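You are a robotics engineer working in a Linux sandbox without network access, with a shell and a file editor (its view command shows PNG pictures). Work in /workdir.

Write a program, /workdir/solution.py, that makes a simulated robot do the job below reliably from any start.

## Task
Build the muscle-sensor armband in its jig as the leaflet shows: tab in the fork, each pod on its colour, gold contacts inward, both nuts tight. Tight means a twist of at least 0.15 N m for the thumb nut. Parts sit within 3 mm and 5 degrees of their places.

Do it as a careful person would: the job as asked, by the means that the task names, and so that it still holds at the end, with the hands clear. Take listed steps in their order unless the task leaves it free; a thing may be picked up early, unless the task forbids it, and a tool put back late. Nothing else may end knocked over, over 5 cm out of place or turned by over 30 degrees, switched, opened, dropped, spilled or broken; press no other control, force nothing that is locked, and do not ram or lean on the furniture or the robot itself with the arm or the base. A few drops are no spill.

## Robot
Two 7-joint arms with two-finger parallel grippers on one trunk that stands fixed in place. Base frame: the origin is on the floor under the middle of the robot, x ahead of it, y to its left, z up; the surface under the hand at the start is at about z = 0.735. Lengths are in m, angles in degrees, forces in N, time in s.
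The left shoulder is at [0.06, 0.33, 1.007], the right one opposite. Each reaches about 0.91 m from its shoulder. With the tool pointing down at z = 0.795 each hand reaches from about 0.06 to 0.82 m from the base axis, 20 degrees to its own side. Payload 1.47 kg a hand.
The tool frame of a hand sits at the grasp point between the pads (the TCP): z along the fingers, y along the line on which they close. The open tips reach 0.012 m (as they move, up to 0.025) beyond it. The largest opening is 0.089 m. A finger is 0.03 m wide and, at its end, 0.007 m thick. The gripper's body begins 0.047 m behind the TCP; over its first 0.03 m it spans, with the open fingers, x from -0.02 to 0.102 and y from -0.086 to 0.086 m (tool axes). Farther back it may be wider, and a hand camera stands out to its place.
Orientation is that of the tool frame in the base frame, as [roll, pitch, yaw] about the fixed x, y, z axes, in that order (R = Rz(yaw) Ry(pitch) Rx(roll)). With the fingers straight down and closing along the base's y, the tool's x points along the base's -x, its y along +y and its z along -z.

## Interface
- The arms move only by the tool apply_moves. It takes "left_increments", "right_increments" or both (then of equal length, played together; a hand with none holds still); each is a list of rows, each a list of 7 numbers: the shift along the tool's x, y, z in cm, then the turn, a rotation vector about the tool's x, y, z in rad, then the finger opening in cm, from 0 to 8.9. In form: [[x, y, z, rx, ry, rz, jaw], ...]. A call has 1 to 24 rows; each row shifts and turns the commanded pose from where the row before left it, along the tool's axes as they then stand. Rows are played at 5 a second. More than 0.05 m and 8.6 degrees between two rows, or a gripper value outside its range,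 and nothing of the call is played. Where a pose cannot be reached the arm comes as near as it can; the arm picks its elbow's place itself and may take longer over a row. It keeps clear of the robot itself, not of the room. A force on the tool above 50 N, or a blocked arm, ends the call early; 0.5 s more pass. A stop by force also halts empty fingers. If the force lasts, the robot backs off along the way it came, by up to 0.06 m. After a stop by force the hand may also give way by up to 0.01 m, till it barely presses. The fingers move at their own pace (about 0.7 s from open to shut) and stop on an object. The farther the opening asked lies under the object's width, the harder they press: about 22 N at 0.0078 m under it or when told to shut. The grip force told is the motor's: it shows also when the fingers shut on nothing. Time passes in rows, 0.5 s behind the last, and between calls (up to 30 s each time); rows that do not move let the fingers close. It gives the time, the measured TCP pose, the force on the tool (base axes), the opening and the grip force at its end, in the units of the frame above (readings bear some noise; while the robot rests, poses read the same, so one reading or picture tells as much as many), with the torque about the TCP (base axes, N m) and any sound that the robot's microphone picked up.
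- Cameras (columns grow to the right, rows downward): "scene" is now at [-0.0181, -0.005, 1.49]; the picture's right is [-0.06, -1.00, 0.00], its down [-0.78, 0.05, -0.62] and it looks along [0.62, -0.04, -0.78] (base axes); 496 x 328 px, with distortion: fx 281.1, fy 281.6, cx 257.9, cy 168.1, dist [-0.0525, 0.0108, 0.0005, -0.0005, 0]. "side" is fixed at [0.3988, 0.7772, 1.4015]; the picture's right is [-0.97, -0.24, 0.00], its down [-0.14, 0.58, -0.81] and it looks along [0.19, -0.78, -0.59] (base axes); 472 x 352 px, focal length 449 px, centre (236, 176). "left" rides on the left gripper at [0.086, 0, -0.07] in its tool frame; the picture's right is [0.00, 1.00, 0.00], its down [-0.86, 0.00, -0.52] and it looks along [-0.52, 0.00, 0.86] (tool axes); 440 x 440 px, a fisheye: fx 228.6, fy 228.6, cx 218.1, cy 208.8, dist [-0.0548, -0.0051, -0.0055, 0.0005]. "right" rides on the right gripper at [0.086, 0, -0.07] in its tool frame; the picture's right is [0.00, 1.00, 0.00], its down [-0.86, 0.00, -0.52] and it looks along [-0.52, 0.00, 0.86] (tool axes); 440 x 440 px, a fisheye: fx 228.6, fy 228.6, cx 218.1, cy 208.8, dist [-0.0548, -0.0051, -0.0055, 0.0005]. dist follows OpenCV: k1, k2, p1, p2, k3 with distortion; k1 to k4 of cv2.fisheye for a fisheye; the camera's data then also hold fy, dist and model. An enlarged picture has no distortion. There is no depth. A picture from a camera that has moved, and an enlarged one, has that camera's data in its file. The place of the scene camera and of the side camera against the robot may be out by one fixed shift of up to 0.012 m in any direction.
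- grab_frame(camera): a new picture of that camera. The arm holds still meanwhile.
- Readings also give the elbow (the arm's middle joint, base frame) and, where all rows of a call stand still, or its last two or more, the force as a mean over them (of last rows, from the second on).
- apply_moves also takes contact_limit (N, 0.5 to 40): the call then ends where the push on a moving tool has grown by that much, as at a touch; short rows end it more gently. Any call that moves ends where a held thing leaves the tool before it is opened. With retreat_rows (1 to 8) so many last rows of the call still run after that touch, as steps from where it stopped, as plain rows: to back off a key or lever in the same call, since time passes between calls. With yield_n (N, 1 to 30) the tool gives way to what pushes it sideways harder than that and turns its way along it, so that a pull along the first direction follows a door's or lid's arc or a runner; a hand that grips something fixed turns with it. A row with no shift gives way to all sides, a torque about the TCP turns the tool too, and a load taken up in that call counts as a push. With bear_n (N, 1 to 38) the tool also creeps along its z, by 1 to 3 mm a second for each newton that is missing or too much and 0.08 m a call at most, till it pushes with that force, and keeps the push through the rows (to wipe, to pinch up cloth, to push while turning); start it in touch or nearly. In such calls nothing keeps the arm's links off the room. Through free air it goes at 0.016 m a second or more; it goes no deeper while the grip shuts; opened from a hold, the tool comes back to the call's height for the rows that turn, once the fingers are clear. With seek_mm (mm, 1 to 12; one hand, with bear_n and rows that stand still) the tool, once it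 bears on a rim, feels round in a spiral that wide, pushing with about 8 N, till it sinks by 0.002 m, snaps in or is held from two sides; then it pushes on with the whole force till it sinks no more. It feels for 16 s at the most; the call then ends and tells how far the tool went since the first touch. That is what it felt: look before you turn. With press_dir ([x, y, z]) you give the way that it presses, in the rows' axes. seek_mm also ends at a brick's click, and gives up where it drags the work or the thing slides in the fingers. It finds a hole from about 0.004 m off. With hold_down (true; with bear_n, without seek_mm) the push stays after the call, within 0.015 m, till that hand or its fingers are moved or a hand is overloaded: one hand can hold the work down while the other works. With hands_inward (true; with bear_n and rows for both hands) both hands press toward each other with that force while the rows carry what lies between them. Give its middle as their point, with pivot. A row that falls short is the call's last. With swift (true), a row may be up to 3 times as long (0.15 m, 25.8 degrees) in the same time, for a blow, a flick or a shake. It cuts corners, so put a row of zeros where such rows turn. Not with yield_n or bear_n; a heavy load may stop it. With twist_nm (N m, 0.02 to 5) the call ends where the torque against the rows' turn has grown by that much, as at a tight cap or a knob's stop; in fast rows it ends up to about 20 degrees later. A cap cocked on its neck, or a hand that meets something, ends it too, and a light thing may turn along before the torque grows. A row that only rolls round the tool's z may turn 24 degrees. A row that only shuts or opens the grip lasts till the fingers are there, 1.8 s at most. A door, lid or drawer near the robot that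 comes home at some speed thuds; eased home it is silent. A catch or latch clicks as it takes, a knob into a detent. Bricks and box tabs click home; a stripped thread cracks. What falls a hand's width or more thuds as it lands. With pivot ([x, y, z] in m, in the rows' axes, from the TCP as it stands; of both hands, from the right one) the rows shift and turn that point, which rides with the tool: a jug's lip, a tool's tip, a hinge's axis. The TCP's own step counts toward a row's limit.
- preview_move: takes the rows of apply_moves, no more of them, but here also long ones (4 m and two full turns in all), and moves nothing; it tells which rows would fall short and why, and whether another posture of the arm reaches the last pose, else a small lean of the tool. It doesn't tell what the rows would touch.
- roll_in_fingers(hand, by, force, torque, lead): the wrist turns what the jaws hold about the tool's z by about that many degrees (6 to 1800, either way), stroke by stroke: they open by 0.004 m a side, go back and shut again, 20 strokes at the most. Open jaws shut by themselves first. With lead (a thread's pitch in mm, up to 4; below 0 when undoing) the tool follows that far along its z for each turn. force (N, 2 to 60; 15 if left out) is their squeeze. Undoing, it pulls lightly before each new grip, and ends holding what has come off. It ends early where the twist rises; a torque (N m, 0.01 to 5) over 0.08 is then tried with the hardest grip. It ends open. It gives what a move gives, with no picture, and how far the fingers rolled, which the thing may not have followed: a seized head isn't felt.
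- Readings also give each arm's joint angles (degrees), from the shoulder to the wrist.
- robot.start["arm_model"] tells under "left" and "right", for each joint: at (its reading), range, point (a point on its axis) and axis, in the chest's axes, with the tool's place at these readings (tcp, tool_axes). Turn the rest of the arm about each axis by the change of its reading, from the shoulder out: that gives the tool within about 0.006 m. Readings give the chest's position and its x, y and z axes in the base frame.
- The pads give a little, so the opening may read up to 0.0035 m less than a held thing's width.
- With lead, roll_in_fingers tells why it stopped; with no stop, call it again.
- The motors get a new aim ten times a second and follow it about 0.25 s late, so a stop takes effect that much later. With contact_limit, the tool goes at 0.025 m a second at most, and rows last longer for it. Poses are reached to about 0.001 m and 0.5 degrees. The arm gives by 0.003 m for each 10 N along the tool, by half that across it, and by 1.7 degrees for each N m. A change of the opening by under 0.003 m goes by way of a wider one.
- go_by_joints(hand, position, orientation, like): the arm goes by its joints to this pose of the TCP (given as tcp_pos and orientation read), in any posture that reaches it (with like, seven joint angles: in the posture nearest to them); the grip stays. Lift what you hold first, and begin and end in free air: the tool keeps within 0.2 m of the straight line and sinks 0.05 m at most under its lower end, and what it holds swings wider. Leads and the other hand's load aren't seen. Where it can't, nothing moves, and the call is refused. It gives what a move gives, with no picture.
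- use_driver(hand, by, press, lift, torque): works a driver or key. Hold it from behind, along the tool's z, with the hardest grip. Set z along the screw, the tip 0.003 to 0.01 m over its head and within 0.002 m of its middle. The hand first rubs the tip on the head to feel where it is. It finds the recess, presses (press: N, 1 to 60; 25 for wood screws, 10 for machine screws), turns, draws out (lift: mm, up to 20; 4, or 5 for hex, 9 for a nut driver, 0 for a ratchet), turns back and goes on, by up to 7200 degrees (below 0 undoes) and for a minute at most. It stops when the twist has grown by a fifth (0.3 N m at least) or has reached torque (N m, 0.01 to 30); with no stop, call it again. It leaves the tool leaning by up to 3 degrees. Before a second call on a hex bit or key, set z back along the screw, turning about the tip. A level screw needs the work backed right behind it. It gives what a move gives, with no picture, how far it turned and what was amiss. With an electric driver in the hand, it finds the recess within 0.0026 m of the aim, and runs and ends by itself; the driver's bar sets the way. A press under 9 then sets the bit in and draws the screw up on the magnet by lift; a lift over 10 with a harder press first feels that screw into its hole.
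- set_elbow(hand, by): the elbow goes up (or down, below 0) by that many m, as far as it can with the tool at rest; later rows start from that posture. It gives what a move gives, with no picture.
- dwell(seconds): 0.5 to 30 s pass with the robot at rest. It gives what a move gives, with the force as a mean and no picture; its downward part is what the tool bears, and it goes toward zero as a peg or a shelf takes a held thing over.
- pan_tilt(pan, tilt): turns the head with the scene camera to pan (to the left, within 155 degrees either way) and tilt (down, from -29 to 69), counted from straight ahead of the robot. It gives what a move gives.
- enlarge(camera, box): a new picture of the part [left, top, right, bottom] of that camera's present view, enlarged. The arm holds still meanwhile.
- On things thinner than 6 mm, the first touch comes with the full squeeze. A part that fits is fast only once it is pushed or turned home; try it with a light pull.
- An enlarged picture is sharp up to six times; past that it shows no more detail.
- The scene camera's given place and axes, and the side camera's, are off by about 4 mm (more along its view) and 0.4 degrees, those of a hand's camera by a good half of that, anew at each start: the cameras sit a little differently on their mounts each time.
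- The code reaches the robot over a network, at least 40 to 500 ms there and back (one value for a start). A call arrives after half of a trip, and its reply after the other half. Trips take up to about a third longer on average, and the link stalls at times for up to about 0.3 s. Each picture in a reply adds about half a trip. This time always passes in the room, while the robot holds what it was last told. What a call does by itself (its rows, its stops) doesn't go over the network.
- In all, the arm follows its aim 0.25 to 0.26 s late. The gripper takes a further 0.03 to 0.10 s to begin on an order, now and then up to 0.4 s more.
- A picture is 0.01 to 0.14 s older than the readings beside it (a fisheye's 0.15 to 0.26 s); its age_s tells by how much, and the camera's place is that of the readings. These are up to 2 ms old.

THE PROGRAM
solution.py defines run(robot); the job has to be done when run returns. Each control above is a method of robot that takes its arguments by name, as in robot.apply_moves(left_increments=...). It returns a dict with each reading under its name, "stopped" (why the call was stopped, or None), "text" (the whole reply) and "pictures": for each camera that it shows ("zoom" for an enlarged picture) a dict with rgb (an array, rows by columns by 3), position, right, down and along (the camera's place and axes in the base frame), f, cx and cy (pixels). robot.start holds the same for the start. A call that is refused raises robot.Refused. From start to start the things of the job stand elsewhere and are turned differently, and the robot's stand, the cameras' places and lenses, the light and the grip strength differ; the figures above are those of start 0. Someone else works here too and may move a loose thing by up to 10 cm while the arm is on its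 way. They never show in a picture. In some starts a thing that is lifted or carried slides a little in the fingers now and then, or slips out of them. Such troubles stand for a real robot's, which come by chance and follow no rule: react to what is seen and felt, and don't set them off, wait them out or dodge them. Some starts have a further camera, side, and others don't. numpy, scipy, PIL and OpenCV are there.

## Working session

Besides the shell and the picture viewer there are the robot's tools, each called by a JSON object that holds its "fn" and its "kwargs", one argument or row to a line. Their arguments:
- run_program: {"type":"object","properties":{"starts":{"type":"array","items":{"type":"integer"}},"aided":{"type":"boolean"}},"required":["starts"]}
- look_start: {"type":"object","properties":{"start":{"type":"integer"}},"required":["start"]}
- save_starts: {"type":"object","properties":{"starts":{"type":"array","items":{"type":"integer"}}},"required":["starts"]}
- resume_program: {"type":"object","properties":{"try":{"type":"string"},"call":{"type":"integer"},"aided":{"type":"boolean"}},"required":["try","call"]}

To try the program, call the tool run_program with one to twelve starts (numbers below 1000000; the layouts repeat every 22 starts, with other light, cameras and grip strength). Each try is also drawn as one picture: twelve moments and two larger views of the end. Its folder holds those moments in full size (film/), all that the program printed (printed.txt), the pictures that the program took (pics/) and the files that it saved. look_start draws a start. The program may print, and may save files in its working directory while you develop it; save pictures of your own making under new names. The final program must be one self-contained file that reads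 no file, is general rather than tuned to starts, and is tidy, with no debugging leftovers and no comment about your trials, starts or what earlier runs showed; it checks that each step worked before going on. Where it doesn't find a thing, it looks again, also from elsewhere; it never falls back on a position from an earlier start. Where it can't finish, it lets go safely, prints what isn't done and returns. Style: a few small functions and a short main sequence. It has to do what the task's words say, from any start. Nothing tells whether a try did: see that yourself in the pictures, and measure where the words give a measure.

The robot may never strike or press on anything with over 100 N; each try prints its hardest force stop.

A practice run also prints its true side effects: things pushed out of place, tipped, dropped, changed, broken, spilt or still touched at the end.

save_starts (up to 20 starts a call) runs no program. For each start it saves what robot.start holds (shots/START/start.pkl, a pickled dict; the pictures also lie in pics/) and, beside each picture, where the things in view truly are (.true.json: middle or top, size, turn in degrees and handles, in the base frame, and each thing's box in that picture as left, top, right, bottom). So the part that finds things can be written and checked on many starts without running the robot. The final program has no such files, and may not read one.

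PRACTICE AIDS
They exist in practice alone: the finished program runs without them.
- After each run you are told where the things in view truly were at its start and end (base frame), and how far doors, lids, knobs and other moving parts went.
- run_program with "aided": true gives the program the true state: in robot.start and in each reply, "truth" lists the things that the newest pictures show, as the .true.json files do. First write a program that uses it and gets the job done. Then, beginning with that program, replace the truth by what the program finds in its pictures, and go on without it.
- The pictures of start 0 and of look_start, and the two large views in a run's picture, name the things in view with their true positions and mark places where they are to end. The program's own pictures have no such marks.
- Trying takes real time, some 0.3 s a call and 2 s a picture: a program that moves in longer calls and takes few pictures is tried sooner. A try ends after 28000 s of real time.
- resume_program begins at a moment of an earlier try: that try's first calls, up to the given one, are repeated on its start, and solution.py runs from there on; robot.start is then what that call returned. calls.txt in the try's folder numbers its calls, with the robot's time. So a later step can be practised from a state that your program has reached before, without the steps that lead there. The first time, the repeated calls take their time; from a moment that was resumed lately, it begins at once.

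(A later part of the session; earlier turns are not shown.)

```bash
cd /workdir && cat src/c_robot.py src/d_cell.py
```

```text
# ---------------------------------------------------------------- the robot

class Trouble(Exception):
    """A step did not work out."""


class Link:
    """Calls the robot's controls and keeps its newest readings."""

    def __init__(self, robot):
        self.robot, self.now = robot, dict(robot.start)

    def __call__(self, control, **arguments):
        try:
            reply = getattr(self.robot, control)(**arguments)
        except self.robot.Refused as refusal:
            raise Trouble(f'{control} was refused: {refusal}')
        self.now.update(reply)
        return reply


class Camera:
    def __init__(self, link, name):
        self.link, self.name, self.mount = link, name, np.eye(4)
        self.lens = link.robot.start['pictures'][name]

    def look(self, told, points, hands=(), tiles=(1, 1)):
        """An enlarged view of the points, from the pose that the camera is told to have."""
        lens, tiles = self.lens, np.array(tiles)
        K = np.array([[lens['f'], 0, lens['cx']], [0, lens['fy'], lens['cy']], [0, 0, 1]])
        model, size = cv2.fisheye if lens['model'] == 'fisheye' else cv2, np.array(lens['rgb'].shape[1::-1])
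        ahead = np.maximum(carry(inv(told @ self.mount), points), [-9, -9, 0.02])
        ahead = np.clip(ahead / ahead[:, 2:], -1, 1)
        uv = model.projectPoints(ahead[:, None], np.zeros(3), np.zeros(3), K, lens['dist'])[0][:, 0]
        low, high = np.clip([uv.min(0), uv.max(0)], 0.05 * size, 0.95 * size)
        pitch = (high - low) / (tiles + 0.15)
        half = size * np.clip((1.15 * pitch / size).max(), 1 / 6, 0.9) / 2
        middles = [np.clip(low + (np.add(k, 0.575)) * pitch, half, size - 1 - half) for k in np.ndindex(*tiles)]
        boxes = [np.r_[m - half, m + half].round().astype(int).tolist() for m in middles]
        pictures = [self.link('enlarge', camera=self.name, box=box)['pictures']['zoom'] for box in boxes]
        return stitch(self, pictures, hands)


def hand_boxes(gap):
    """The gripper as boxes in the tool frame, each with its x, y and z range: fingers first, camera last."""
    g, boxes = gap * 500, []
    for a, b, *z in ((0, 7, 13, 25), (0, 14, -15, 13), (-4, 18, -25, -15), (-4, 33, -35, -25), (-4, 55, -47, -35)):
        boxes += [(-15.5, 15.5, g + a, g + b, *z), (-15.5, 15.5, -g - b, -g - a, *z)]
    boxes += [(-22, 32, -65, 65, -78, -47), (-60, 60, -65, 65, -300, -78), (32, 102, -25, 25, -110, -52)]
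    return np.reshape(boxes, (-1, 3, 2)) / 1000


def clearance(boxes, T, cloud):
    """How far boxes at the pose T stay from a cloud of points, up to 2 cm; below 0 they overlap."""
    points = carry(inv(T), cloud)
    points = points[((points > boxes[..., 0].min(0) - 0.02) & (points < boxes[..., 1].max(0) + 0.02)).all(1)]
    return (np.abs(points[:, None] - boxes.mean(2)) - np.diff(boxes)[..., 0] / 2).max(2).min(initial=0.02)


def lowest(boxes, T):
    return T[2, 3] + (boxes * T[2, :3, None]).min(2).sum(1).min()


def raised(T, height):
    return pose(height * Z) @ T


def distance(A, B):
    """How far apart two poses are, in mm and in degrees."""
    return 1000 * np.linalg.norm(A[:3, 3] - B[:3, 3]), np.degrees(np.linalg.norm(rotvec(A[:3, :3] @ B[:3, :3].T)))


class Arm:
    def __init__(self, link, name):
        self.link, self.name, self.side = link, name, 1 if name == 'left' else -1
        model, chest = link.now['arm_model'][name], pose(link.now['chest position'], np.array(link.now['chest axes']).T)
        self.at, self.limits = np.radians(model['at']), np.radians(model['range'])
        self.points, self.axes = carry(chest, np.array(model['point'])), unit(np.array(model['axis']) @ chest[:3, :3].T)
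        self.tool, self.shoulder = chest @ pose(model['tcp'], np.array(model['tool_axes']).T), self.points[0]
        self.camera, self.aim, self.jaw, self.load = Camera(link, name), self.pose, 0.089, None
        self.eye = inv(self.pose) @ picture_pose(self.camera.lens)
        self.home = pose([0.27, 0.06 + 0.39 * self.side, 1.02], about(X, 180))

    def read(self, reading):
        return self.link.now[f'{self.name}_{reading}']

    @property
    def pose(self):
        return pose(self.read('tcp_pos'), Rotation.from_euler('xyz', self.read('orientation'), degrees=True).as_matrix())

    def look(self, points):
        """An enlarged view of the points, taken once the arm has settled."""
        self.link('dwell', seconds=1)
        return self.camera.look(self.pose @ self.eye, points, self.solids())

    def solids(self):
        """The fingers and the gripper's body, which may hide things from a camera."""
        normals = np.r_[-np.eye(3), np.eye(3)]
        boxes = hand_boxes(self.read('finger_gap'))[:-2]
        return placed([np.c_[normals, np.r_[-box[:, 0], box[:, 1]]] for box in boxes], self.pose)

    def forward(self, q):
        """The tool's pose at these joint angles, and how each joint moves it."""
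        T, points, axes = np.eye(4), [], []
        for axis, point, change in zip(self.axes, self.points, q - self.at):
            points.append(carry(T, point))
            axes.append(T[:3, :3] @ axis)
            T = T @ turned(np.eye(4), turn(axis * change), point)
        T = T @ self.tool
        return T, np.c_[np.cross(axes, T[:3, 3] - np.array(points)), 0.3 * np.array(axes)].T

    def spare(self, T):
        """How much farther the arm could stretch at this pose of the tool."""
        wrist = carry(inv(T), self.shoulder) + 0.247 * Z
        return 0.646 - np.hypot(np.hypot(*wrist[:2]) - 0.076, wrist[2])

    def within_reach(self, T):
        while self.spare(T) < 0 and np.linalg.norm((T[:3, 3] - self.shoulder)[:2]) > 0.3:
            T = pose(unit(self.shoulder - T[:3, 3]) * [0.002, 0.002, 0]) @ T
        return T

    def posture(self, T):
        """Joint angles for a pose, with the elbow up and no joint near its end, or None."""
        out = T[:3, 3] - 0.2 * T[:3, 2] - self.shoulder
        q, free = np.r_[-self.side * np.arctan2(out[1], out[0]), np.radians([25, 0, 95, 0, 60, 0])], [0, 1, 3, 4, 5, 6]
        R = self.forward(q)[0][:3, :3].T @ T[:3, :3]
        q[6] = -self.side * np.arctan2(R[1, 0] - R[0, 1], R[0, 0] + R[1, 1])
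        for _ in range(40):
            now, J = self.forward(q)
            J, miss = J[:, free], np.r_[(T - now)[:3, 3], 0.3 * rotvec(T[:3, :3] @ now[:3, :3].T)]
            if np.linalg.norm(miss) < 5e-4:
                q = (q + np.pi) % (2 * np.pi) - np.pi
                return q if np.all(np.abs(q - self.limits.mean(1)) < np.diff(self.limits)[:, 0] / 2 - 0.1) else None
            step = J.T @ np.linalg.solve(J @ J.T + (1e-6 + 0.02 * miss @ miss) * np.eye(6), miss)
            q[free] += step * min(1, 0.5 / np.abs(step).max())
        return None

    def move(self, *path, step=0.045, **options):
        """Moves the tool straight from pose to pose. Tells whether it got there."""
        rows, start = [], self.aim
        for T in path:
            change = inv(self.aim) @ T
            shift, spin, self.aim = change[:3, 3], rotvec(change[:3, :3]), T
            n = int(max(np.linalg.norm(shift) / step, np.linalg.norm(spin) / 0.14)) + 1
            rows += [np.r_[turn(-spin * k / n) @ shift * 100 / n, spin / n, self.jaw * 100].tolist() for k in range(n)]
        stopped = any(self.link('apply_moves', **{f'{self.name}_increments': rows[k:k + 24]}, **options)['stopped']
                      for k in range(0, len(rows), 24))
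        if stopped and 'contact_limit' in options:
            way = unit((self.aim - start)[:3, 3])
            self.aim = pose(way * (way @ (self.pose - self.aim)[:3, 3])) @ self.aim
        astray = max(distance(self.pose, self.aim)) > 3.5
        if astray:
            self.aim = self.pose
        return not (stopped or astray)

    def set_jaw(self, opening):
        self.jaw = float(np.clip(opening, 0, 0.089))
        self.move(self.aim)

    def holds_something(self):
        return self.read('finger_gap') > self.jaw + 0.003

    def jump(self, T):
        """Goes to a pose by the joints, which keeps the elbow upright."""
        q = self.posture(T)
        if q is None:
            raise Trouble(f'the {self.name} arm has no posture for its next pose')
        reply = self.link('go_by_joints', hand=self.name, position=T[:3, 3].tolist(), like=np.degrees(q).tolist(),
                          orientation=Rotation.from_matrix(T[:3, :3]).as_euler('xyz', degrees=True).tolist())
        self.aim = self.pose if reply['stopped'] else T
        if reply['stopped']:
            raise Trouble(f'the {self.name} arm was stopped on its way')

    def sweep(self, A, B):
        """The poses that the tool passes as it goes by the joints from one pose to another."""
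        q0, q1 = self.posture(A), self.posture(B)
        if q0 is not None and q1 is not None:
            count = int(max(distance(A, B)[0] / 25, np.abs(q1 - q0).max() / 0.12)) + 2
            return [self.forward(q)[0] for q in np.linspace(q0, q1, count)]

    def travel(self, T, cloud, load=()):
        """Goes through the air to a pose. It sets out and arrives as much higher and farther back as
        keeps hand and load clear of the cloud."""
        start, boxes = self.aim, np.array([*hand_boxes(max(self.jaw, self.read('finger_gap'))), *load])
        room = min(0.012, clearance(boxes, start, cloud), clearance(boxes, T, cloud)) - 0.003
        low, best = min(lowest(boxes, start), lowest(boxes, T)) - 0.005, (-np.inf, start, T)
        detours = [pose([-back, 0, up]) for back, up in ((0, 0), (0, 0.02), (0.03, 0.02), (0.07, 0.04), (0.13, 0.06))]
        for i, k in sorted(np.ndindex(5, 5), key=sum):
            A, B = self.within_reach(detours[i] @ start), self.within_reach(detours[k] @ T)
            margin = min((min(clearance(boxes, P, cloud) - room, lowest(boxes, P) - low)
                          for P in self.sweep(A, B) or ()), default=-np.inf)
            best = max(best, (margin, A, B), key=lambda way: way[0])
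            if margin > 0:
                break
        for go, P in ((self.move, best[1]), (self.jump, best[2]), (self.move, T)):
            if max(distance(self.aim, P)) > 0.3 and go(P) is False:
                raise Trouble(f'the {self.name} arm was stopped on its way')


# ---------------------------------------------------------------- the parts and where they are

UPRIGHT = [np.eye(3)]
LYING = [about(X, 90) @ about(Z, a) for a in (0, 90, 180, 270)]
# How far a fit may move a pose: level (m), upward (m), tilt and turn (degrees).
ON_FLOOR, FREE, IN_HAND = (0.02, 1e-4, 0.01, 10), (0.01, 0.003, 2, 10), (0.002, 0.002, 2, 2)
SURE, FAIR, POOR = 0.72, 0.45, 0.3
Grip = namedtuple('Grip', 'pose width cost')
Goal = namedtuple('Goal', 'pose cost entry lean seat')


def pod_grips():
    """Across the pod's thickness or width, from above or aslant, with more or less of the pads on it."""
    holds = (11, 0), (11, 4), (11, -4), (4, 0), (0, 7), (0, -7)
    for yaw, tilt, (depth, aside) in itertools.product(range(0, 360, 90), range(-105, 106, 15), holds):
        R = about(Z, yaw) @ DOWN @ about(Y, tilt)
        yield Grip(pose(([0, -0.9, 36] + R @ [aside, 0, depth - 25]) / 1000, R),
                   0.026 if yaw % 180 else 0.0168, abs(aside) / 3 + (11 - depth) / 6)


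def rim_grips(radius, width, yaws, tips):
    """Across a ring's band or a nut, the finger tips so high over its underside."""
    for yaw, flip, tilt in itertools.product(yaws, (90, 270), range(-30, 31, 15)):
        R = about(Z, yaw + flip) @ DOWN @ about(Y, tilt)
        T = pose(about(Z, yaw) @ X * radius - R @ [-0.008 * np.sign(R[2, 0].round(3)), 0, 0.025], R)
        yield Grip(raised(T, tips - lowest(hand_boxes(width), T)), width, abs(tilt) / 5)


class Thing:
    """A shape with its pose as far as known, and the grade of the picture that gave it."""

    def __init__(self, name, shape, grips=(), seats=(), entry=0, lean=1, yaws=(0,), rests=UPRIGHT, screwed=False):
        self.name, self.shape, self.grips, self.seats, self.screwed = name, shape, list(grips), seats, screwed
        self.entry, self.lean, self.yaws, self.rests, self.small = entry, lean, yaws, rests, shape.radius < 0.04
        self.pose, self.grade, self.done, self.last_at, self.not_at = None, 0, False, [], []

    @property
    def middle(self):
        return carry(self.pose, self.shape.middle)

    @property
    def cloud(self):
        return carry(self.pose, self.shape.cloud)

    def surroundings(self, margin):
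        return (self.cloud[::9, None] + margin * np.r_[np.eye(3), -np.eye(3)]).reshape(-1, 3)

    def sits_at(self, T):
        axes = [2] if self.screwed else [0, 2]
        return np.linalg.norm(self.middle - carry(T, self.shape.middle)) < 0.0025 and \
            all(angle(self.pose[:3, k], T[:3, k]) < 0.15 / self.shape.radius for k in axes)

    def lose(self):
        self.last_at = [] if self.pose is None else [self.middle]
        self.pose, self.grade, self.done = None, 0, False


def armband():
    """The parts in the leaflet's order. Their seats are given from the pod ring's place."""
    def seat(a, z, yaw):
        return pose(about(Z, a) @ X * PITCH_CIRCLE / 1000 + z * Z, about(Z, yaw))
    band_grips = list(rim_grips(0.053, 0.0185, SLOTS.values(), 0.0025))
    return [
        Thing('pod ring', pod_ring_shape(), band_grips, [np.eye(4)], 0.014, yaws=range(0, 360, 6)),
        *(Thing(f'{colour} pod', pod_shape(colour), pod_grips(), [seat(a, 0.0007, a - 90)], 0.013, 9,
                range(0, 360, 15), UPRIGHT + LYING) for colour, a in SLOTS.items()),
        Thing('top ring', top_ring_shape(), band_grips, [pose(0.0465 * Z, about(Z, a)) for a in (0, 180)], 0.023,
              yaws=range(0, 180, 6)),
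        *(Thing(f'{which} nut', nut_shape(), rim_grips(0, 0.0218, range(0, 180, 30), 0.004),
                [seat(a, 0.0565, yaw) for yaw in range(0, 360, 30)], 0.013, screwed=True)
          for which, a in (('first', 0), ('second', 180)))]


class Cell:
    """The robot, and what it knows of the things on the table."""

    def __init__(self, robot):
        self.link = Link(robot)
        self.arms, self.head = [Arm(self.link, name) for name in ('left', 'right')], Camera(self.link, 'scene')
        self.jig, self.leaflet, self.parts = Thing('jig', jig_shape()), Thing('leaflet', leaflet_shape()), armband()
        self.ring, self.floor, self.head_pose, self.overview = self.parts[0], TABLE, None, None
        self.wall = self.clutter = np.zeros((0, 3))

    def known(self, but=None):
        return [t for t in (self.jig, self.leaflet, *self.parts) if t.pose is not None and t is not but]

    def cloud(self, but=None):
        return np.concatenate([self.wall, *(t.cloud for t in self.known(but))])

    def blockers(self, but=None):
        return [s for t in self.known(but) for s in placed(t.shape.solids, t.pose)]

    def park(self, arm):
        if max(distance(arm.pose, arm.home)) > 15:
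            arm.travel(arm.home, self.cloud())

    def go(self, arm, T):
        """Takes an empty hand to a pose, the other one out of its way."""
        self.park(self.arms[arm is self.arms[0]])
        arm.travel(T, self.cloud())

    def look_over_table(self):
        for arm in self.arms:
            self.park(arm)
        corners = np.array([[0.33, 0.6, TABLE], [0.33, -0.5, TABLE], [1, 0.1, TABLE + 0.05]])
        self.overview = self.head.look(self.head_pose, corners, [s for arm in self.arms for s in arm.solids()], (3, 2))
        return self.overview

    def poses_to_look_from(self, arm, point, range_):
        """Poses of a hand, all round a point, from which its camera looks at that point."""
        cloud, out = np.r_[self.cloud(), self.clutter], unit(np.cross(point - arm.shoulder, Z))
        for lean, yaw in itertools.product((0, 15, 30, 45), range(0, 360, 30)):
            R = about(out, lean) @ about(Z, yaw) @ DOWN
            T = pose(point - R @ carry(arm.eye, range_ * Z), R)
            if arm.spare(T) > 0.01 and lowest(hand_boxes(0.089), T) > self.floor + 0.095 \
                    and clearance(hand_boxes(0.089), T, cloud) > 0.019 and arm.posture(T) is not None:
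                yield T

    def tour(self, arm, point, count):
        """Takes a hand to so many poses, as unlike as can be, from which it looks at a point."""
        poses, used = list(self.poses_to_look_from(arm, point, 0.26)), []
        for _ in range(min(count, len(poses))):
            used.append(max(poses, key=lambda T: min((distance(T, U)[1] for U in used), default=0)
                            - angle(T[:3, 2], -Z) / 3))
            self.go(arm, used[-1])
            yield

    def nearest_arm(self, point):
        return min(self.arms, key=lambda arm: np.linalg.norm(arm.shoulder - point))

    def two_views(self, arm, points):
        """Views of the points from a little to the left and to the right of where a hand is."""
        here, views = arm.aim, []
        for side in (-0.04, 0.04):
            T = arm.within_reach(here @ pose(side * Y))
            arm.move(T if clearance(hand_boxes(arm.jaw), T, self.cloud()) > 0.005 else here, step=0.02)
            views.append(arm.look(points))
        return views

    def rest_poses(self, part, place):
        """How a part may rest at a place: on the table, on the jig's plate or on what is built there."""
        x, y, _ = carry(inv(self.jig.pose), place)
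        heights = [PLATE * (max(abs(x), abs(y + 0.01)) < 0.087)]
        if self.ring.done and np.hypot(x, y) < 0.06 + part.shape.radius and part.shape.colour in ('teal', 'white'):
            heights.append(0.062)
        return [T for h in heights for T in resting(part.shape, place, self.floor + h, part.rests, part.yaws)]

    def may_be_at(self, part, place):
        taken = [t.middle for t in self.known(part) if t.grade > SURE and t.small and part.small]
        return np.linalg.norm((place - self.nearest_arm(place).shoulder)[:2]) < 0.92 and \
            all(np.linalg.norm(place - p) > 0.014 for p in taken + part.not_at)

    def search(self, view, part):
        """Looks all over a view for a part and keeps the best place for it."""
        eye, blockers = view.pose[:3, 3], self.blockers(part)
        fixtures = [s for t in (self.jig, self.leaflet) for s in placed(t.shape.solids, t.pose)]
        places = (p for p in likely_places(view, part.shape)
                  if self.may_be_at(part, p) and not hidden(p[None] + PLATE * Z, eye, [*blockers, *view.hands])[0])
        for place in itertools.chain(part.last_at, places):
            guesses = self.rest_poses(part, place)
            if view.holds(view.project(carry(guesses[0], part.shape.middle))):
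                T, _, grade = locate([view], part.shape, guesses, 0.03, ON_FLOOR, blockers, 3)
                middle = carry(T, part.shape.middle)
                if grade > max(part.grade, 0.2) and self.may_be_at(part, middle) \
                        and not hidden(middle[None], eye, fixtures)[0]:
                    part.pose, part.grade = T, grade
            if part.grade > SURE:
                break

    def survey(self):
        """Sees whether the loose parts are still where they were, and seeks those that are not."""
        view = self.look_over_table()
        loose = sorted((p for p in self.parts if not p.done), key=lambda p: (p.small, p.shape.colour == 'white'))
        for part in loose:
            if part.pose is not None and \
                    locate([view], part.shape, [part.pose], 0.003, ON_FLOOR, self.blockers(part))[2] < 0.35:
                part.lose()
        for part in loose:
            if part.pose is None:
                self.search(view, part)

    def seek(self, part):
        """Looks with the hands' cameras for a part that the head's camera does not show well."""
        around = [self.jig.middle + [x, y, 0] for x in (0.08, -0.2) for y in (0.25, -0.25)]
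        for point in (*part.last_at, self.jig.middle, *around):
            arm, point = self.nearest_arm(point), np.r_[point[:2], self.floor + 0.02]
            for _ in self.tour(arm, point, 2 * (part.grade < FAIR)):
                self.search(arm.look(point + disc(0.16, 0)), part)
        if part.pose is None:
            part.not_at = []
            raise Trouble(f'the {part.name} is not to be found')

    def inspect(self, arm, part):
        """Finds the exact pose of a part that a hand is above."""
        views, shape, blockers = self.two_views(arm, part.surroundings(0.014)), part.shape, self.blockers(part)
        T, _, grade = locate(views, shape, [part.pose, *self.rest_poses(part, part.middle)], 0.02, FREE, blockers, 5)
        for _ in range(3):
            if grade < 0.55:
                guesses = [turned(T, turn(0.005 / shape.radius * np.array(tip)), carry(T, shape.middle))
                           for tip in itertools.product((0, -1, 1, -2, 2), (0, -1, 1, -2, 2), (0, -1, 1))]
                T, _, grade = locate(views, shape, guesses, 0.015, FREE, blockers)
        if grade < 0.4:
            part.not_at.append(part.middle)
            part.lose()
            raise Trouble(f'the {part.name} is not where it seemed to be')
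        part.pose, part.grade, part.last_at, part.not_at = T, 1, [], []

    def find_jig(self):
        """The jig's pose as the head's camera shows it, and that pose brought to the table's height."""
        view, shape = self.look_over_table(), self.jig.shape
        for place in itertools.islice(likely_places(view, shape), 4):
            guesses = [pose([*place[:2], TABLE + h], about(Z, a)) for h in (-0.016, 0, 0.016) for a in range(-110, -69, 2)]
            seen, _, grade = locate([view], shape, guesses, 0.06, (0.02, 0.02, 0.4, 5), tries=2)
            if grade > FAIR:
                eye, ray = view.pose[:3, 3], (seen - view.pose)[:3, 3]
                yaw = np.degrees(np.arctan2(seen[1, 0], seen[0, 0]))
                return seen, pose(eye + ray * (TABLE - eye[2]) / ray[2], about(Z, yaw))
        raise Trouble('the jig is not to be seen')

    def find_obstacles(self):
        """Finds the leaflet, the wall at the table's right edge, and other bulky things on the table."""
        behind = self.jig.pose @ pose(0.16 * Y)
        view = self.head.look(self.head_pose, carry(behind, 1.3 * self.leaflet.shape.cloud - 0.05 * Y))
        guesses = [behind @ pose(R=about(Z, a)) for a in range(-10, 11, 2)]
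        found = locate([view], self.leaflet.shape, guesses, 0.08, (0.02, 1e-4, 0.2, 5), tries=2)[0]
        self.leaflet.pose, view = found @ pose(-0.004 * Y), self.overview
        grid, table = table_map(view, 'table')
        edge = grid[np.argmax((table[:, 25:125] > 0.5).mean(1) > 0.3), 0, 1]
        self.wall = np.mgrid[0.2:1:0.02, edge:edge + 0.01, TABLE:TABLE + 0.4:0.02].reshape(3, -1).T
        covered = hidden(grid.reshape(-1, 3), view.pose[:3, 3], [*self.blockers(), *view.hands]).reshape(table.shape)
        other = np.uint8((table < 0.5) & view.holds(view.project(grid)) & ~covered)
        bulky = grid[::3, ::3][cv2.morphologyEx(other, cv2.MORPH_OPEN, np.ones((12, 12)))[::3, ::3] > 0]
        self.clutter = np.concatenate([bulky + height * Z for height in (0.02, 0.05, 0.08, 0.11, 0.14)])

    def calibrate(self, arm, count, slack):
        """Fits the jig's pose and the mount of a hand's camera to views from several sides."""
        jig, views, blockers = self.jig, [], self.blockers(self.jig)
        for _ in self.tour(arm, jig.middle, count):
            views += self.two_views(arm, carry(jig.pose, rect(210, 210, 8, y=-10) / 1000))
        if not views:
            raise Trouble(f'the {arm.name} camera cannot get to the jig')
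        seen = [locate([view], jig.shape, [jig.pose], 0.03, (0.02, 0.01, 0.3, 2), blockers)[0] for view in views]
        shift = np.median(seen - jig.pose, 0)[:3, 3] * [1, 1, 0] * (slack[0] > 0.001)
        jig.pose = fit(views, jig.shape, pose(shift) @ jig.pose, slack, blockers, (0.002, 0.1),
                       (6, 5, 4, 3, 2, 1.5, 1, 0.8, 0.5, 0.5))
        if np.mean([judge(view, jig.shape, jig.pose, blockers)[1] for view in views]) < 0.4:
            raise Trouble(f'the {arm.name} camera does not show the jig as it should')

    def set_up(self):
        """Finds the jig and the obstacles, and brings the three cameras into line on the jig."""
        for arm in self.arms:
            arm.jump(arm.home)
        self.link('pan_tilt', pan=6, tilt=49)
        self.head_pose = picture_pose(self.link('grab_frame', camera='scene')['pictures']['scene'])
        seen, self.jig.pose = self.find_jig()
        self.head.mount = inv(self.head_pose) @ self.jig.pose @ inv(seen) @ self.head_pose
        self.find_obstacles()
        near, leaflet = self.nearest_arm(self.jig.middle), inv(self.jig.pose) @ self.leaflet.pose
        self.calibrate(near, 3, (0.02, 0.0002, 0.005, 2))
        self.leaflet.pose, self.floor = self.jig.pose @ leaflet, self.jig.pose[2, 3]
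        self.head.mount = inv(self.head_pose) @ self.jig.pose @ inv(seen) @ self.head_pose
        self.calibrate(self.arms[near is self.arms[0]], 2, (1e-5, 1e-5, 0.001, 0.001))
```

```bash
cd /workdir && cat src/e_task.py dev/hook.py; ls runs tools dev
```

```text
# ---------------------------------------------------------------- planning

def effort(cell, arm, T, gap, cloud, floor, lean, pivot, bound):
    """What a pose of the hand costs, and that pose leaned outward as far as the arm's reach needs."""
    axis, boxes = unit(np.cross(T[:3, 3] - arm.shoulder, Z)), hand_boxes(gap)
    for degrees in range(lean + 1):
        P = turned(T, about(axis, degrees), pivot)
        if min(arm.spare(P), arm.spare(raised(P, 0.06))) > 0:
            tilt, (mm, turning) = angle(P[:3, 2], -Z), distance(arm.aim, P)
            cost = tilt / 8 + degrees + mm / 300 + turning / 150
            room = clearance(boxes, P, cloud) if cost < bound and tilt < 65 and lowest(boxes, P) > floor + 0.001 else 0
            if room > 0.0003:
                cost += 0.006 / (room + 0.0005) + 100 * (0.02 - clearance(boxes, P, cell.clutter))
                q = arm.posture(P) if cost < bound else None
                if q is not None:
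                    return cost + max(0, abs(q[6]) - 2.4) * 10, P
            break
    return np.inf, None


def best_goal(cell, arm, part, grip, goals, bound=np.inf):
    """The cheapest goal for a part held in this grip: its cost, the goal and the hand's pose there."""
    best, cloud = (bound, None, None), cell.cloud(part)
    askew = part.screwed and (angle(grip.pose[:3, 2], -Z) > 4 or np.linalg.norm(grip.pose[:2, 3]) > 0.003)
    for goal in goals:
        if goal.cost < best[0] and not (askew and goal.seat):
            cost, T = effort(cell, arm, goal.pose @ grip.pose, grip.width + 0.005, cloud, cell.floor, goal.lean,
                             goal.pose[:3, 3], best[0] - goal.cost)
            if goal.cost + cost < best[0]:
                best = goal.cost + cost, goal, T
    return best


def plan(cell, part, goals):
    """The arm, the grip and the hand's pose that take the part to one of the goals most easily."""
    cloud, floor, best = cell.cloud(), part.cloud[:, 2].min(), (np.inf, None)
    cheapest = min(goal.cost for goal in goals)
    grips = sorted(part.grips, key=lambda grip: grip.cost + angle((part.pose @ grip.pose)[:3, 2], -Z) / 8)
    for grip, arm in itertools.product(grips, cell.arms):
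        cost, T = effort(cell, arm, part.pose @ grip.pose, grip.width + 0.011, cloud, floor, 4, part.middle,
                         best[0] - grip.cost - cheapest)
        if T is not None:
            rest, goal, _ = best_goal(cell, arm, part, grip, goals, best[0] - cost - grip.cost)
            if goal is not None:
                best = grip.cost + cost + rest, (arm, grip, T)
    return best[1]


def seat_goals(cell, part):
    base = cell.ring.pose if cell.ring.done else raised(cell.jig.pose, PLATE)
    return [Goal(base @ seat, 0, part.entry, part.lean, True) for seat in part.seats]


def spare_place(cell, part):
    """A free patch of the table, away from its edge and within reach of both hands."""
    grid, table = table_map(cell.overview, 'table')
    free = np.uint8(cv2.blur(table, (3, 3)) > 0.5)
    u, v = np.round((cell.cloud(part)[:, :2] - grid[0, 0, :2]) / 0.004).astype(int).T
    free[v.clip(0, len(free) - 1), u.clip(0, free.shape[1] - 1)] = free[:, 0] = 0
    room = cv2.distanceTransform(free, cv2.DIST_L2, 5) * 0.004 - part.shape.radius
    room = np.minimum(room, np.linalg.norm(grid - cell.jig.middle, axis=2) - 0.1 - part.shape.radius)
    off = np.linalg.norm((grid[..., :2] - [0.5, cell.jig.middle[1] / 2]) * [1.5, 0.5], axis=2)
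    return grid.reshape(-1, 3)[(6 * np.minimum(room, 0.04) - off).argmax()]


def spare_goals(cell, part):
    """Poses on the spare place: upright if that can be, else with the top toward the robot."""
    return [Goal(T, 50 if T[2, 2] > 0.9 else 100 + angle(T[:3, 2], -X) / 5, 0.006, 0, False)
            for T in resting(part.shape, spare_place(cell, part), cell.floor, part.rests, range(0, 360, 45))]


def gap_between(a, b):
    return cKDTree(a[:, :2]).query(b[::3, :2])[0].min()


def next_job(cell, part):
    """What to move next and where to: what stands by the jig or on the part, then the part itself,
    then what keeps the hands from these."""
    base = carry(cell.jig.pose, np.r_[disc(20, 0), disc(65, 0, sides=40), rect(16, 17, 0, y=-72.5)] / 1000)
    others = [p for p in cell.parts if p is not part and not p.done and p.pose is not None]
    first = [p for p in others if gap_between(base, p.cloud) < 0.025 and not (p.screwed and part.screwed)
             or gap_between(part.cloud, p.cloud) < 0.003 and p.small and p.middle[2] > part.pose[2, 3] + 0.004]
    wanted = [*sorted(first, key=lambda p: p.middle[0]), part]
    for mover in wanted + [p for p in others if any(gap_between(w.cloud, p.cloud) < 0.05 for w in wanted)]:
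        goals = seat_goals(cell, part) * (mover is part) + spare_goals(cell, mover)
        if plan(cell, mover, goals):
            return mover, goals
    for _ in cell.tour(cell.nearest_arm(part.middle), part.middle, 1):
        cell.inspect(cell.nearest_arm(part.middle), part)
    raise Trouble(f'no grip on the {part.name} is free')


# ---------------------------------------------------------------- handling

def hover(cell, arm, T, boxes):
    """The pose above this one in which the boxes pass over everything on the table."""
    return arm.within_reach(raised(T, max(0, cell.floor + 0.087 - lowest(boxes, T))))


def approach(cell, part, goals):
    """Takes a hand to above the part, ready to grip it."""
    way = plan(cell, part, goals)
    if way is None:
        raise Trouble(f'no grip on the {part.name} is free')
    arm, grip, T = way
    cell.go(arm, hover(cell, arm, T @ pose(-0.07 * Z), hand_boxes(grip.width)))
    arm.jaw = grip.width + 0.011
    return way


def pick(cell, part, goals):
    """Grips the part. Returns the arm and its grip."""
    arm, grip, T = approach(cell, part, goals)
    arm.move(arm.within_reach(T @ pose(-0.05 * Z)), step=0.01)
    if not arm.move(T, step=0.004, contact_limit=5):
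        raise Trouble(f'the hand met something on its way to the {part.name}')
    arm.set_jaw(grip.width - 0.009)
    arm.load = part, inv(arm.pose) @ part.pose
    check_hold(arm, part, grip)
    return arm, grip._replace(pose=inv(part.pose) @ arm.pose)


def load_box(part, hand):
    points = carry(inv(hand), part.shape.cloud)
    return np.array([np.c_[points.min(0), points.max(0)]])


def check_hold(arm, part, grip):
    if not -0.004 < arm.read('finger_gap') - grip.width < 0.003:
        raise Trouble(f'the {part.name} is not in the fingers')


def measure(cell, arm, part, grip):
    """The grip as the hand's camera shows it, for the part may have slid in the fingers."""
    check_hold(arm, part, grip)
    tool = arm.pose
    part.pose = tool @ inv(grip.pose)
    views, blockers = [arm.look(part.surroundings(0.008))], cell.blockers(part)
    T, merit, grade = locate(views, part.shape, [part.pose], 0.004, IN_HAND, blockers)
    guesses = [pose(slid * tool[:3, 2]) @ turned(part.pose, about(tool[:3, 1], a), carry(tool, 0.018 * Z))
               for a in range(-30, 31, 5) for slid in (0, 0.006)]
    other = locate(views, part.shape, guesses, 0.008, IN_HAND, blockers)
    if other[1] > merit + 0.1 * abs(merit):
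        T, merit, grade = other
    if grade < POOR:
        raise Trouble(f'the {part.name} has moved too far in the fingers')
    part.pose = T
    return grip._replace(pose=inv(T) @ tool)


def bring(cell, arm, part, grip, goals):
    """Carries the part to above the best goal that it can reach. Returns that goal, the hand's
    pose in it and the grip."""
    lifted = raised(arm.aim, 0.015)
    arm.move(lifted, hover(cell, arm, lifted, load_box(part, grip.pose)), step=0.015)
    check_hold(arm, part, grip)
    for trip in range(5):
        _, goal, T = best_goal(cell, arm, part, grip, goals)
        if goal is None:
            raise Trouble(f'the {part.name} cannot be set down as it is held')
        above = hover(cell, arm, T, load_box(part, grip.pose))
        if trip and max(distance(arm.aim, above)) < 15:
            arm.move(above)
            return goal, T, grip
        arm.travel(above, cell.cloud(part), load_box(part, grip.pose))
        grip = measure(cell, arm, part, grip)
    raise Trouble(f'the {part.name} does not get to its place')


def lower(arm, T, entry):
    """Goes down to a pose or to a touch before it. Tells how far the hand stayed above."""
    if arm.move(raised(T, entry), step=0.004, contact_limit=4):
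        arm.move(raised(T, -0.002), step=0.001, contact_limit=4)
    return (arm.pose - T)[2, 3]


def let_go(cell, arm):
    """Opens the fingers a little and takes the hand up."""
    if arm.load:
        arm.load = None
        arm.set_jaw(arm.read('finger_gap') + 0.005)
    back = arm.within_reach(arm.aim @ pose(-0.04 * Z))
    arm.move(back, hover(cell, arm, back @ pose(-0.03 * Z), hand_boxes(arm.jaw)), step=0.015)


def recover(cell, arm):
    """After trouble: puts down what the hand still holds, on a free patch, and takes the hand up."""
    if arm.load:
        part, held = arm.load
        if arm.holds_something():
            boxes = np.array([*hand_boxes(arm.jaw), *load_box(part, inv(held))])
            T = pose(spare_place(cell, part) - arm.aim[:3, :3] @ held[:3, 3], arm.aim[:3, :3])
            arm.move(hover(cell, arm, arm.aim, boxes), step=0.015)
            arm.travel(hover(cell, arm, T, boxes), cell.cloud(part), boxes[-1:])
            arm.move(raised(arm.aim, cell.floor - lowest(boxes[:-1], arm.aim)), step=0.002, contact_limit=3)
        part.pose = arm.pose @ held
        part.lose()
    let_go(cell, arm)


def tighten(arm, T):
    for _ in range(8):
        reply = arm.link('roll_in_fingers', hand=arm.name, by=1800, force=15, torque=0.25, lead=0.8)
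        if reply['stopped']:
            break
    arm.jaw, arm.aim = arm.read('finger_gap'), arm.pose


def is_seated(part, goals):
    return any(goal.seat and part.sits_at(goal.pose) for goal in goals) and not part.screwed


def transfer(cell, part, goals):
    """Takes a part to the best of the goals and looks at how it stands there."""
    cell.inspect(approach(cell, part, goals)[0], part)
    if is_seated(part, goals):
        part.done = True
        return
    arm, grip = pick(cell, part, goals)
    for shift in (0, 0, 0.0015, -0.0015):
        goal, T, grip = bring(cell, arm, part, grip, goals)
        screw = part.screwed and goal.seat
        left = lower(arm, T @ pose(shift * X), goal.entry)
        check_hold(arm, part, grip)
        if left < (0.0085 if screw else 0.005):
            break
    if screw:
        tighten(arm, T)
    let_go(cell, arm)
    part.pose = goal.pose
    cell.inspect(arm, part)
    part.done = goal.seat and part.sits_at(goal.pose)


def clear_hands(cell):
    """Empties both hands and takes them out of the way, as far as that can be done."""
    for arm, step in itertools.product(cell.arms, (recover, let_go)):
        try:
            if arm.load or max(distance(arm.pose, arm.home)) > 15:
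                step(cell, arm)
                cell.park(arm)
        except Trouble as trouble:
            print(f'While clearing the hands: {trouble}.')


def assemble(cell, part):
    for _ in range(10):
        try:
            cell.survey()
            if part.grade < FAIR:
                cell.seek(part)
            transfer(cell, *next_job(cell, part))
        except Trouble as trouble:
            print(f'Trying again: {trouble}.')
            clear_hands(cell)
        if part.done:
            return
    raise Trouble(f'the {part.name} does not go into its place')


def run(robot):
    cell = Cell(robot)
    try:
        cell.set_up()
        for part in cell.parts:
            assemble(cell, part)
        print('The armband is built.')
    except Trouble as trouble:
        print(f'Gave up: {trouble}. Not done:', ', '.join(p.name for p in cell.parts if not p.done))
    clear_hands(cell)


# ================================================================ DEV HOOK (not in the final file)
import time as _time, pickle as _pickle, sys as _sys, traceback as _tb
np.set_printoptions(suppress=True, precision=1, linewidth=220)
_log = open('log.txt', 'w'); _S = dict(n=0, link=None, t0=_time.time(), truth=[])
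def LOG(*a):
    t = _S['link'].now['time_s'] if _S['link'] else 0
    print('%6.1f' % t, *a, file=_log, flush=True)
def fmt(T):
    if T is None: return 'None'
    return '(%.1f %.1f %.1f|yaw %.1f tilt %.1f)' % (*(T[:3, 3] * 1000), np.degrees(np.arctan2(T[1, 0], T[0, 0])), min(angle(T[:3, 2], Z), angle(T[:3, 2], -Z)))
def diff(A, B):
    return 'd%s r%s' % ((A - B)[:3, 3] * 1000, np.degrees(rotvec(A[:3, :3] @ B[:3, :3].T)))
def wrap(owner, name):
    def deco(new):
        old = getattr(owner, name) if owner else globals()[name]
        def f(*a, **k): return new(old, *a, **k)
        setattr(owner, name, f) if owner else globals().__setitem__(name, f)
    return deco
def overlay(view, items, tag): return save(picture(view, items, 1), tag)
def picture(view, items, scale):
    im = cv2.resize((255 * (np.clip(view.rgb, 0, 255) / 255.) ** 0.8).astype('u1'), None, fx=scale, fy=scale, interpolation=cv2.INTER_CUBIC)
    for it in items:
        (_, uv, _, _), _ = view.outline(*it)
        for u in np.round((uv + 0.5) * scale - 0.5).astype(int): im[u[1]:u[1] + 2, u[0]:u[0] + 2] = (255, 0, 255)
    return im
def save(im, tag):
    _S['n'] += 1
    cv2.imwrite('o%03d_%s.jpg' % (_S['n'], tag.replace(' ', '')), im[..., ::-1], [1, 88])
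    return 'o%03d' % _S['n']
@wrap(Link, '__call__')
def _(old, self, control, **k):
    _S['link'] = self; _S['calls'] = _S.get('calls', 0) + 1
    r = old(self, control, **k)
    if r.get('truth'): _S['truth'] = r['truth']
    if control in ('roll_in_fingers',) or r['stopped']:
        LOG('   call', _S['calls'], control, {a: b for a, b in k.items() if 'incr' not in a}, 'stopped:', r['stopped'], '|', ' / '.join(l for l in r['text'].split('\n') if not l.startswith(('left_', 'right_', 'chest', 'head', 'time'))))
    return r
@wrap(Arm, 'move')
def _(old, self, *path, **k):
    r = old(self, *path, **k)
    LOG('     move', _S['calls'], self.name, len(path), k, fmt(self.pose), diff(self.pose, path[-1]), 'F', self.read('force'), 'gap %.1f' % (self.read('finger_gap') * 1000), self.read('grasp_force'), 'ey %.2f q3 %.0f q7 %.0f' % (self.read('elbow')[1], self.read('joint angles')[2], self.read('joint angles')[6]), '' if r else 'STOP')
    return r
@wrap(Arm, 'jump')
def _(old, self, T):
    old(self, T); LOG('     jump', _S['calls'], self.name, fmt(T), diff(self.pose, T), 'elbow', self.read('elbow'))
@wrap(None, 'locate')
def _(old, views, shape, guesses, radius, slack, blockers=(), tries=4):
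    r = old(views, shape, guesses, radius, slack, blockers, tries)
    _S['last'] = views, shape, r, blockers, guesses
    _S.setdefault('all', []).append((r, guesses)); del _S['all'][:-5]
    return r
def keep(tag, T=None):
    views, shape, (T1, merit, grade), blockers, guesses = _S['last']
    T = T1 if T is None else T
    ims = [picture(v, [(shape, T, blockers)], 1) for v in views]
    h = max(i.shape[0] for i in ims)
    name = save(np.hstack([np.pad(i, ((0, h - i.shape[0]), (0, 0), (0, 0))) for i in ims]), tag)
    if KEEP: _pickle.dump(dict(views=[dict(told=v.told, f=v.f, centre=v.centre, hands=v.hands, rgb=np.clip(v.rgb, 0, 255).astype('u1')) for v in views], mount=views[0].camera.mount, T=T, blockers=blockers, guesses=_S['all'][0][1], tag=tag, colour=shape.colour), open(name + '.pkl', 'wb'))
    return '%s %s %s' % (name, ' '.join('g%.2f m%.0f' % (r[2], r[1]) for r, _ in _S['all']), fmt(T))
@wrap(Cell, 'inspect')
def _(old, self, arm, part):
    before = part.pose; _S['all'] = []
    try: old(self, arm, part)
    finally: LOG('  inspect', part.name, keep('inspect_' + part.name), diff(_S['last'][2][0], before))
@wrap(None, 'measure')
def _(old, cell, arm, part, grip):
    _S['last'] = None; _S['all'] = []
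    try:
        r = old(cell, arm, part, grip)
    finally:
        if _S['last']: LOG('  measure', part.name, keep('held_' + part.name, part.pose), 'in tool', diff(inv(arm.pose) @ part.pose, inv(grip.pose)))
    return r
def dump(cell):
    things = [cell.jig, cell.leaflet, *cell.parts]
    start = {k: v for k, v in cell.link.robot.start.items() if k != 'truth'} if 'start' not in _S else _S['start']
    start = dict(start, pictures={k: dict(p, rgb=np.zeros(p['rgb'].shape[:2], bool)) for k, p in start['pictures'].items()})
    _pickle.dump(dict(calls=_S['calls'], start=start, now={k: v for k, v in cell.link.now.items() if k != 'pictures'}, things=[(t.pose, t.grade, t.done, t.last_at, t.not_at) for t in things],
        arms=[(a.aim, a.jaw, a.camera.mount) for a in cell.arms], rest=(cell.head.mount, cell.head_pose, cell.floor, cell.wall, cell.clutter)), open('state_%04d.pkl' % _S['calls'], 'wb'))
def restore(robot, path):
    d = _pickle.load(open(path, 'rb')); _S['calls'] = d['calls']; _S['start'] = d['start']
    class R: start = d['start']
    cell = Cell(R); cell.link.robot = robot; cell.link.now.update(d['now']); _S['link'] = cell.link
    for t, v in zip([cell.jig, cell.leaflet, *cell.parts], d['things']): t.pose, t.grade, t.done, t.last_at, t.not_at = v
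    for a, v in zip(cell.arms, d['arms']): a.aim, a.jaw, a.camera.mount = v
    cell.head.mount, cell.head_pose, cell.floor, cell.wall, cell.clutter = d['rest']
    return cell
@wrap(Cell, 'survey')
def _(old, self):
    dump(self); LOG('state', _S['calls'])
    before = {p.name: p.pose for p in self.parts}; t = _time.time()
    old(self)
    LOG('survey', overlay(self.overview, [(t.shape, t.pose) for t in self.known()], 'survey'), 'real %.0f' % (_time.time() - t), 'total %.0f' % (_time.time() - _S['t0']))
    for p in self.parts:
        if p.pose is not before[p.name] or p.pose is None: LOG('  found', p.name, '%.2f' % p.grade, fmt(p.pose))
@wrap(Cell, 'calibrate')
def _(old, self, arm, *a):
    views = []; look = arm.look
    arm.look = lambda *b: views.append(look(*b)) or views[-1]
    try: old(self, arm, *a)
    finally:
        del arm.look
        m = arm.camera.mount
        LOG('calibrate', arm.name, fmt(self.jig.pose), 'mount', m[:3, 3] * 1000, np.degrees(rotvec(m[:3, :3])).round(2).tolist(), [(overlay(v, [(self.jig.shape, self.jig.pose)], 'cal'), '%.2f' % judge(v, self.jig.shape, self.jig.pose)[1]) for v in views], 'leaflet', fmt(self.leaflet.pose))
        if KEEP: _pickle.dump([dict(told=v.told, f=v.f, centre=v.centre, rgb=v.rgb.astype('u1'), mount=m, J=self.jig.pose) for v in views], open('cal_%s.pkl' % arm.name, 'wb'))
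@wrap(None, 'plan')
def _(old, cell, part, goals):
    t = _time.time(); r = old(cell, part, goals)
    LOG('  plan', part.name, r and (r[0].name, fmt(r[1].pose), r[1].width, fmt(r[2])), 'real %.1f' % (_time.time() - t))
    return r
@wrap(None, 'lower')
def _(old, *a):
    r = old(*a); LOG('  lower: left %.1f' % (r * 1000)); return r
@wrap(None, 'transfer')
def _(old, cell, part, goals):
    LOG('TRANSFER', part.name, 'seat' if goals[0].seat else 'aside', fmt(part.pose))
    try: old(cell, part, goals)
    except Trouble as e:
        LOG('TROUBLE', e); raise
    LOG('RESULT', part.name, 'done' if part.done else 'not seated', fmt(part.pose))
@wrap(None, 'run')
def _(old, robot):
    try: old(robot)
    except Exception: LOG(_tb.format_exc()); raise
    LOG('END real %.0f' % (_time.time() - _S['t0']))
@wrap(Cell, 'seek')
def _(old, self, part):
    LOG('SEEK', part.name, part.grade, fmt(part.pose), part.last_at)
    try: old(self, part)
    finally: LOG('  sought', '%.2f' % part.grade, fmt(part.pose))
KEEP = True
dev:
base0.py
hook.py
kin.py
vis0.py
x1.py
x2.py
x3.py
x4.py

runs:
002_start0
003_start0
004_start0
005_start0
006_start0
006_start1
006_start10
006_start2
006_start3
006_start4
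006_start5
006_start6
006_start7
006_start8
006_start9
007_start0
008_start0
009_start1
009_start2
009_start3
009_start4
010_start1
011_start1
011_start2
011_start3
011_start4
012_start1
012_start4
013_start1
013_start2
013_start3
013_start4
014_start4

tools:
fitlib.py
geom.py
geom2.py
geom3.py
geom4.py
l.py
lg.sh
lib.py
mock.py
mont.py
prep.py
r2.py
raw.py
rect.py
showlog.py
t1.py
t10.py
t11.py
t12.py
t13.py
t14.py
t15.py
t16.py
t17.py
t18.py
t19.py
t2.py
t20.py
t3.py
t4.py
t5.py
t6.py
t7.py
t8.py
t9.py
```

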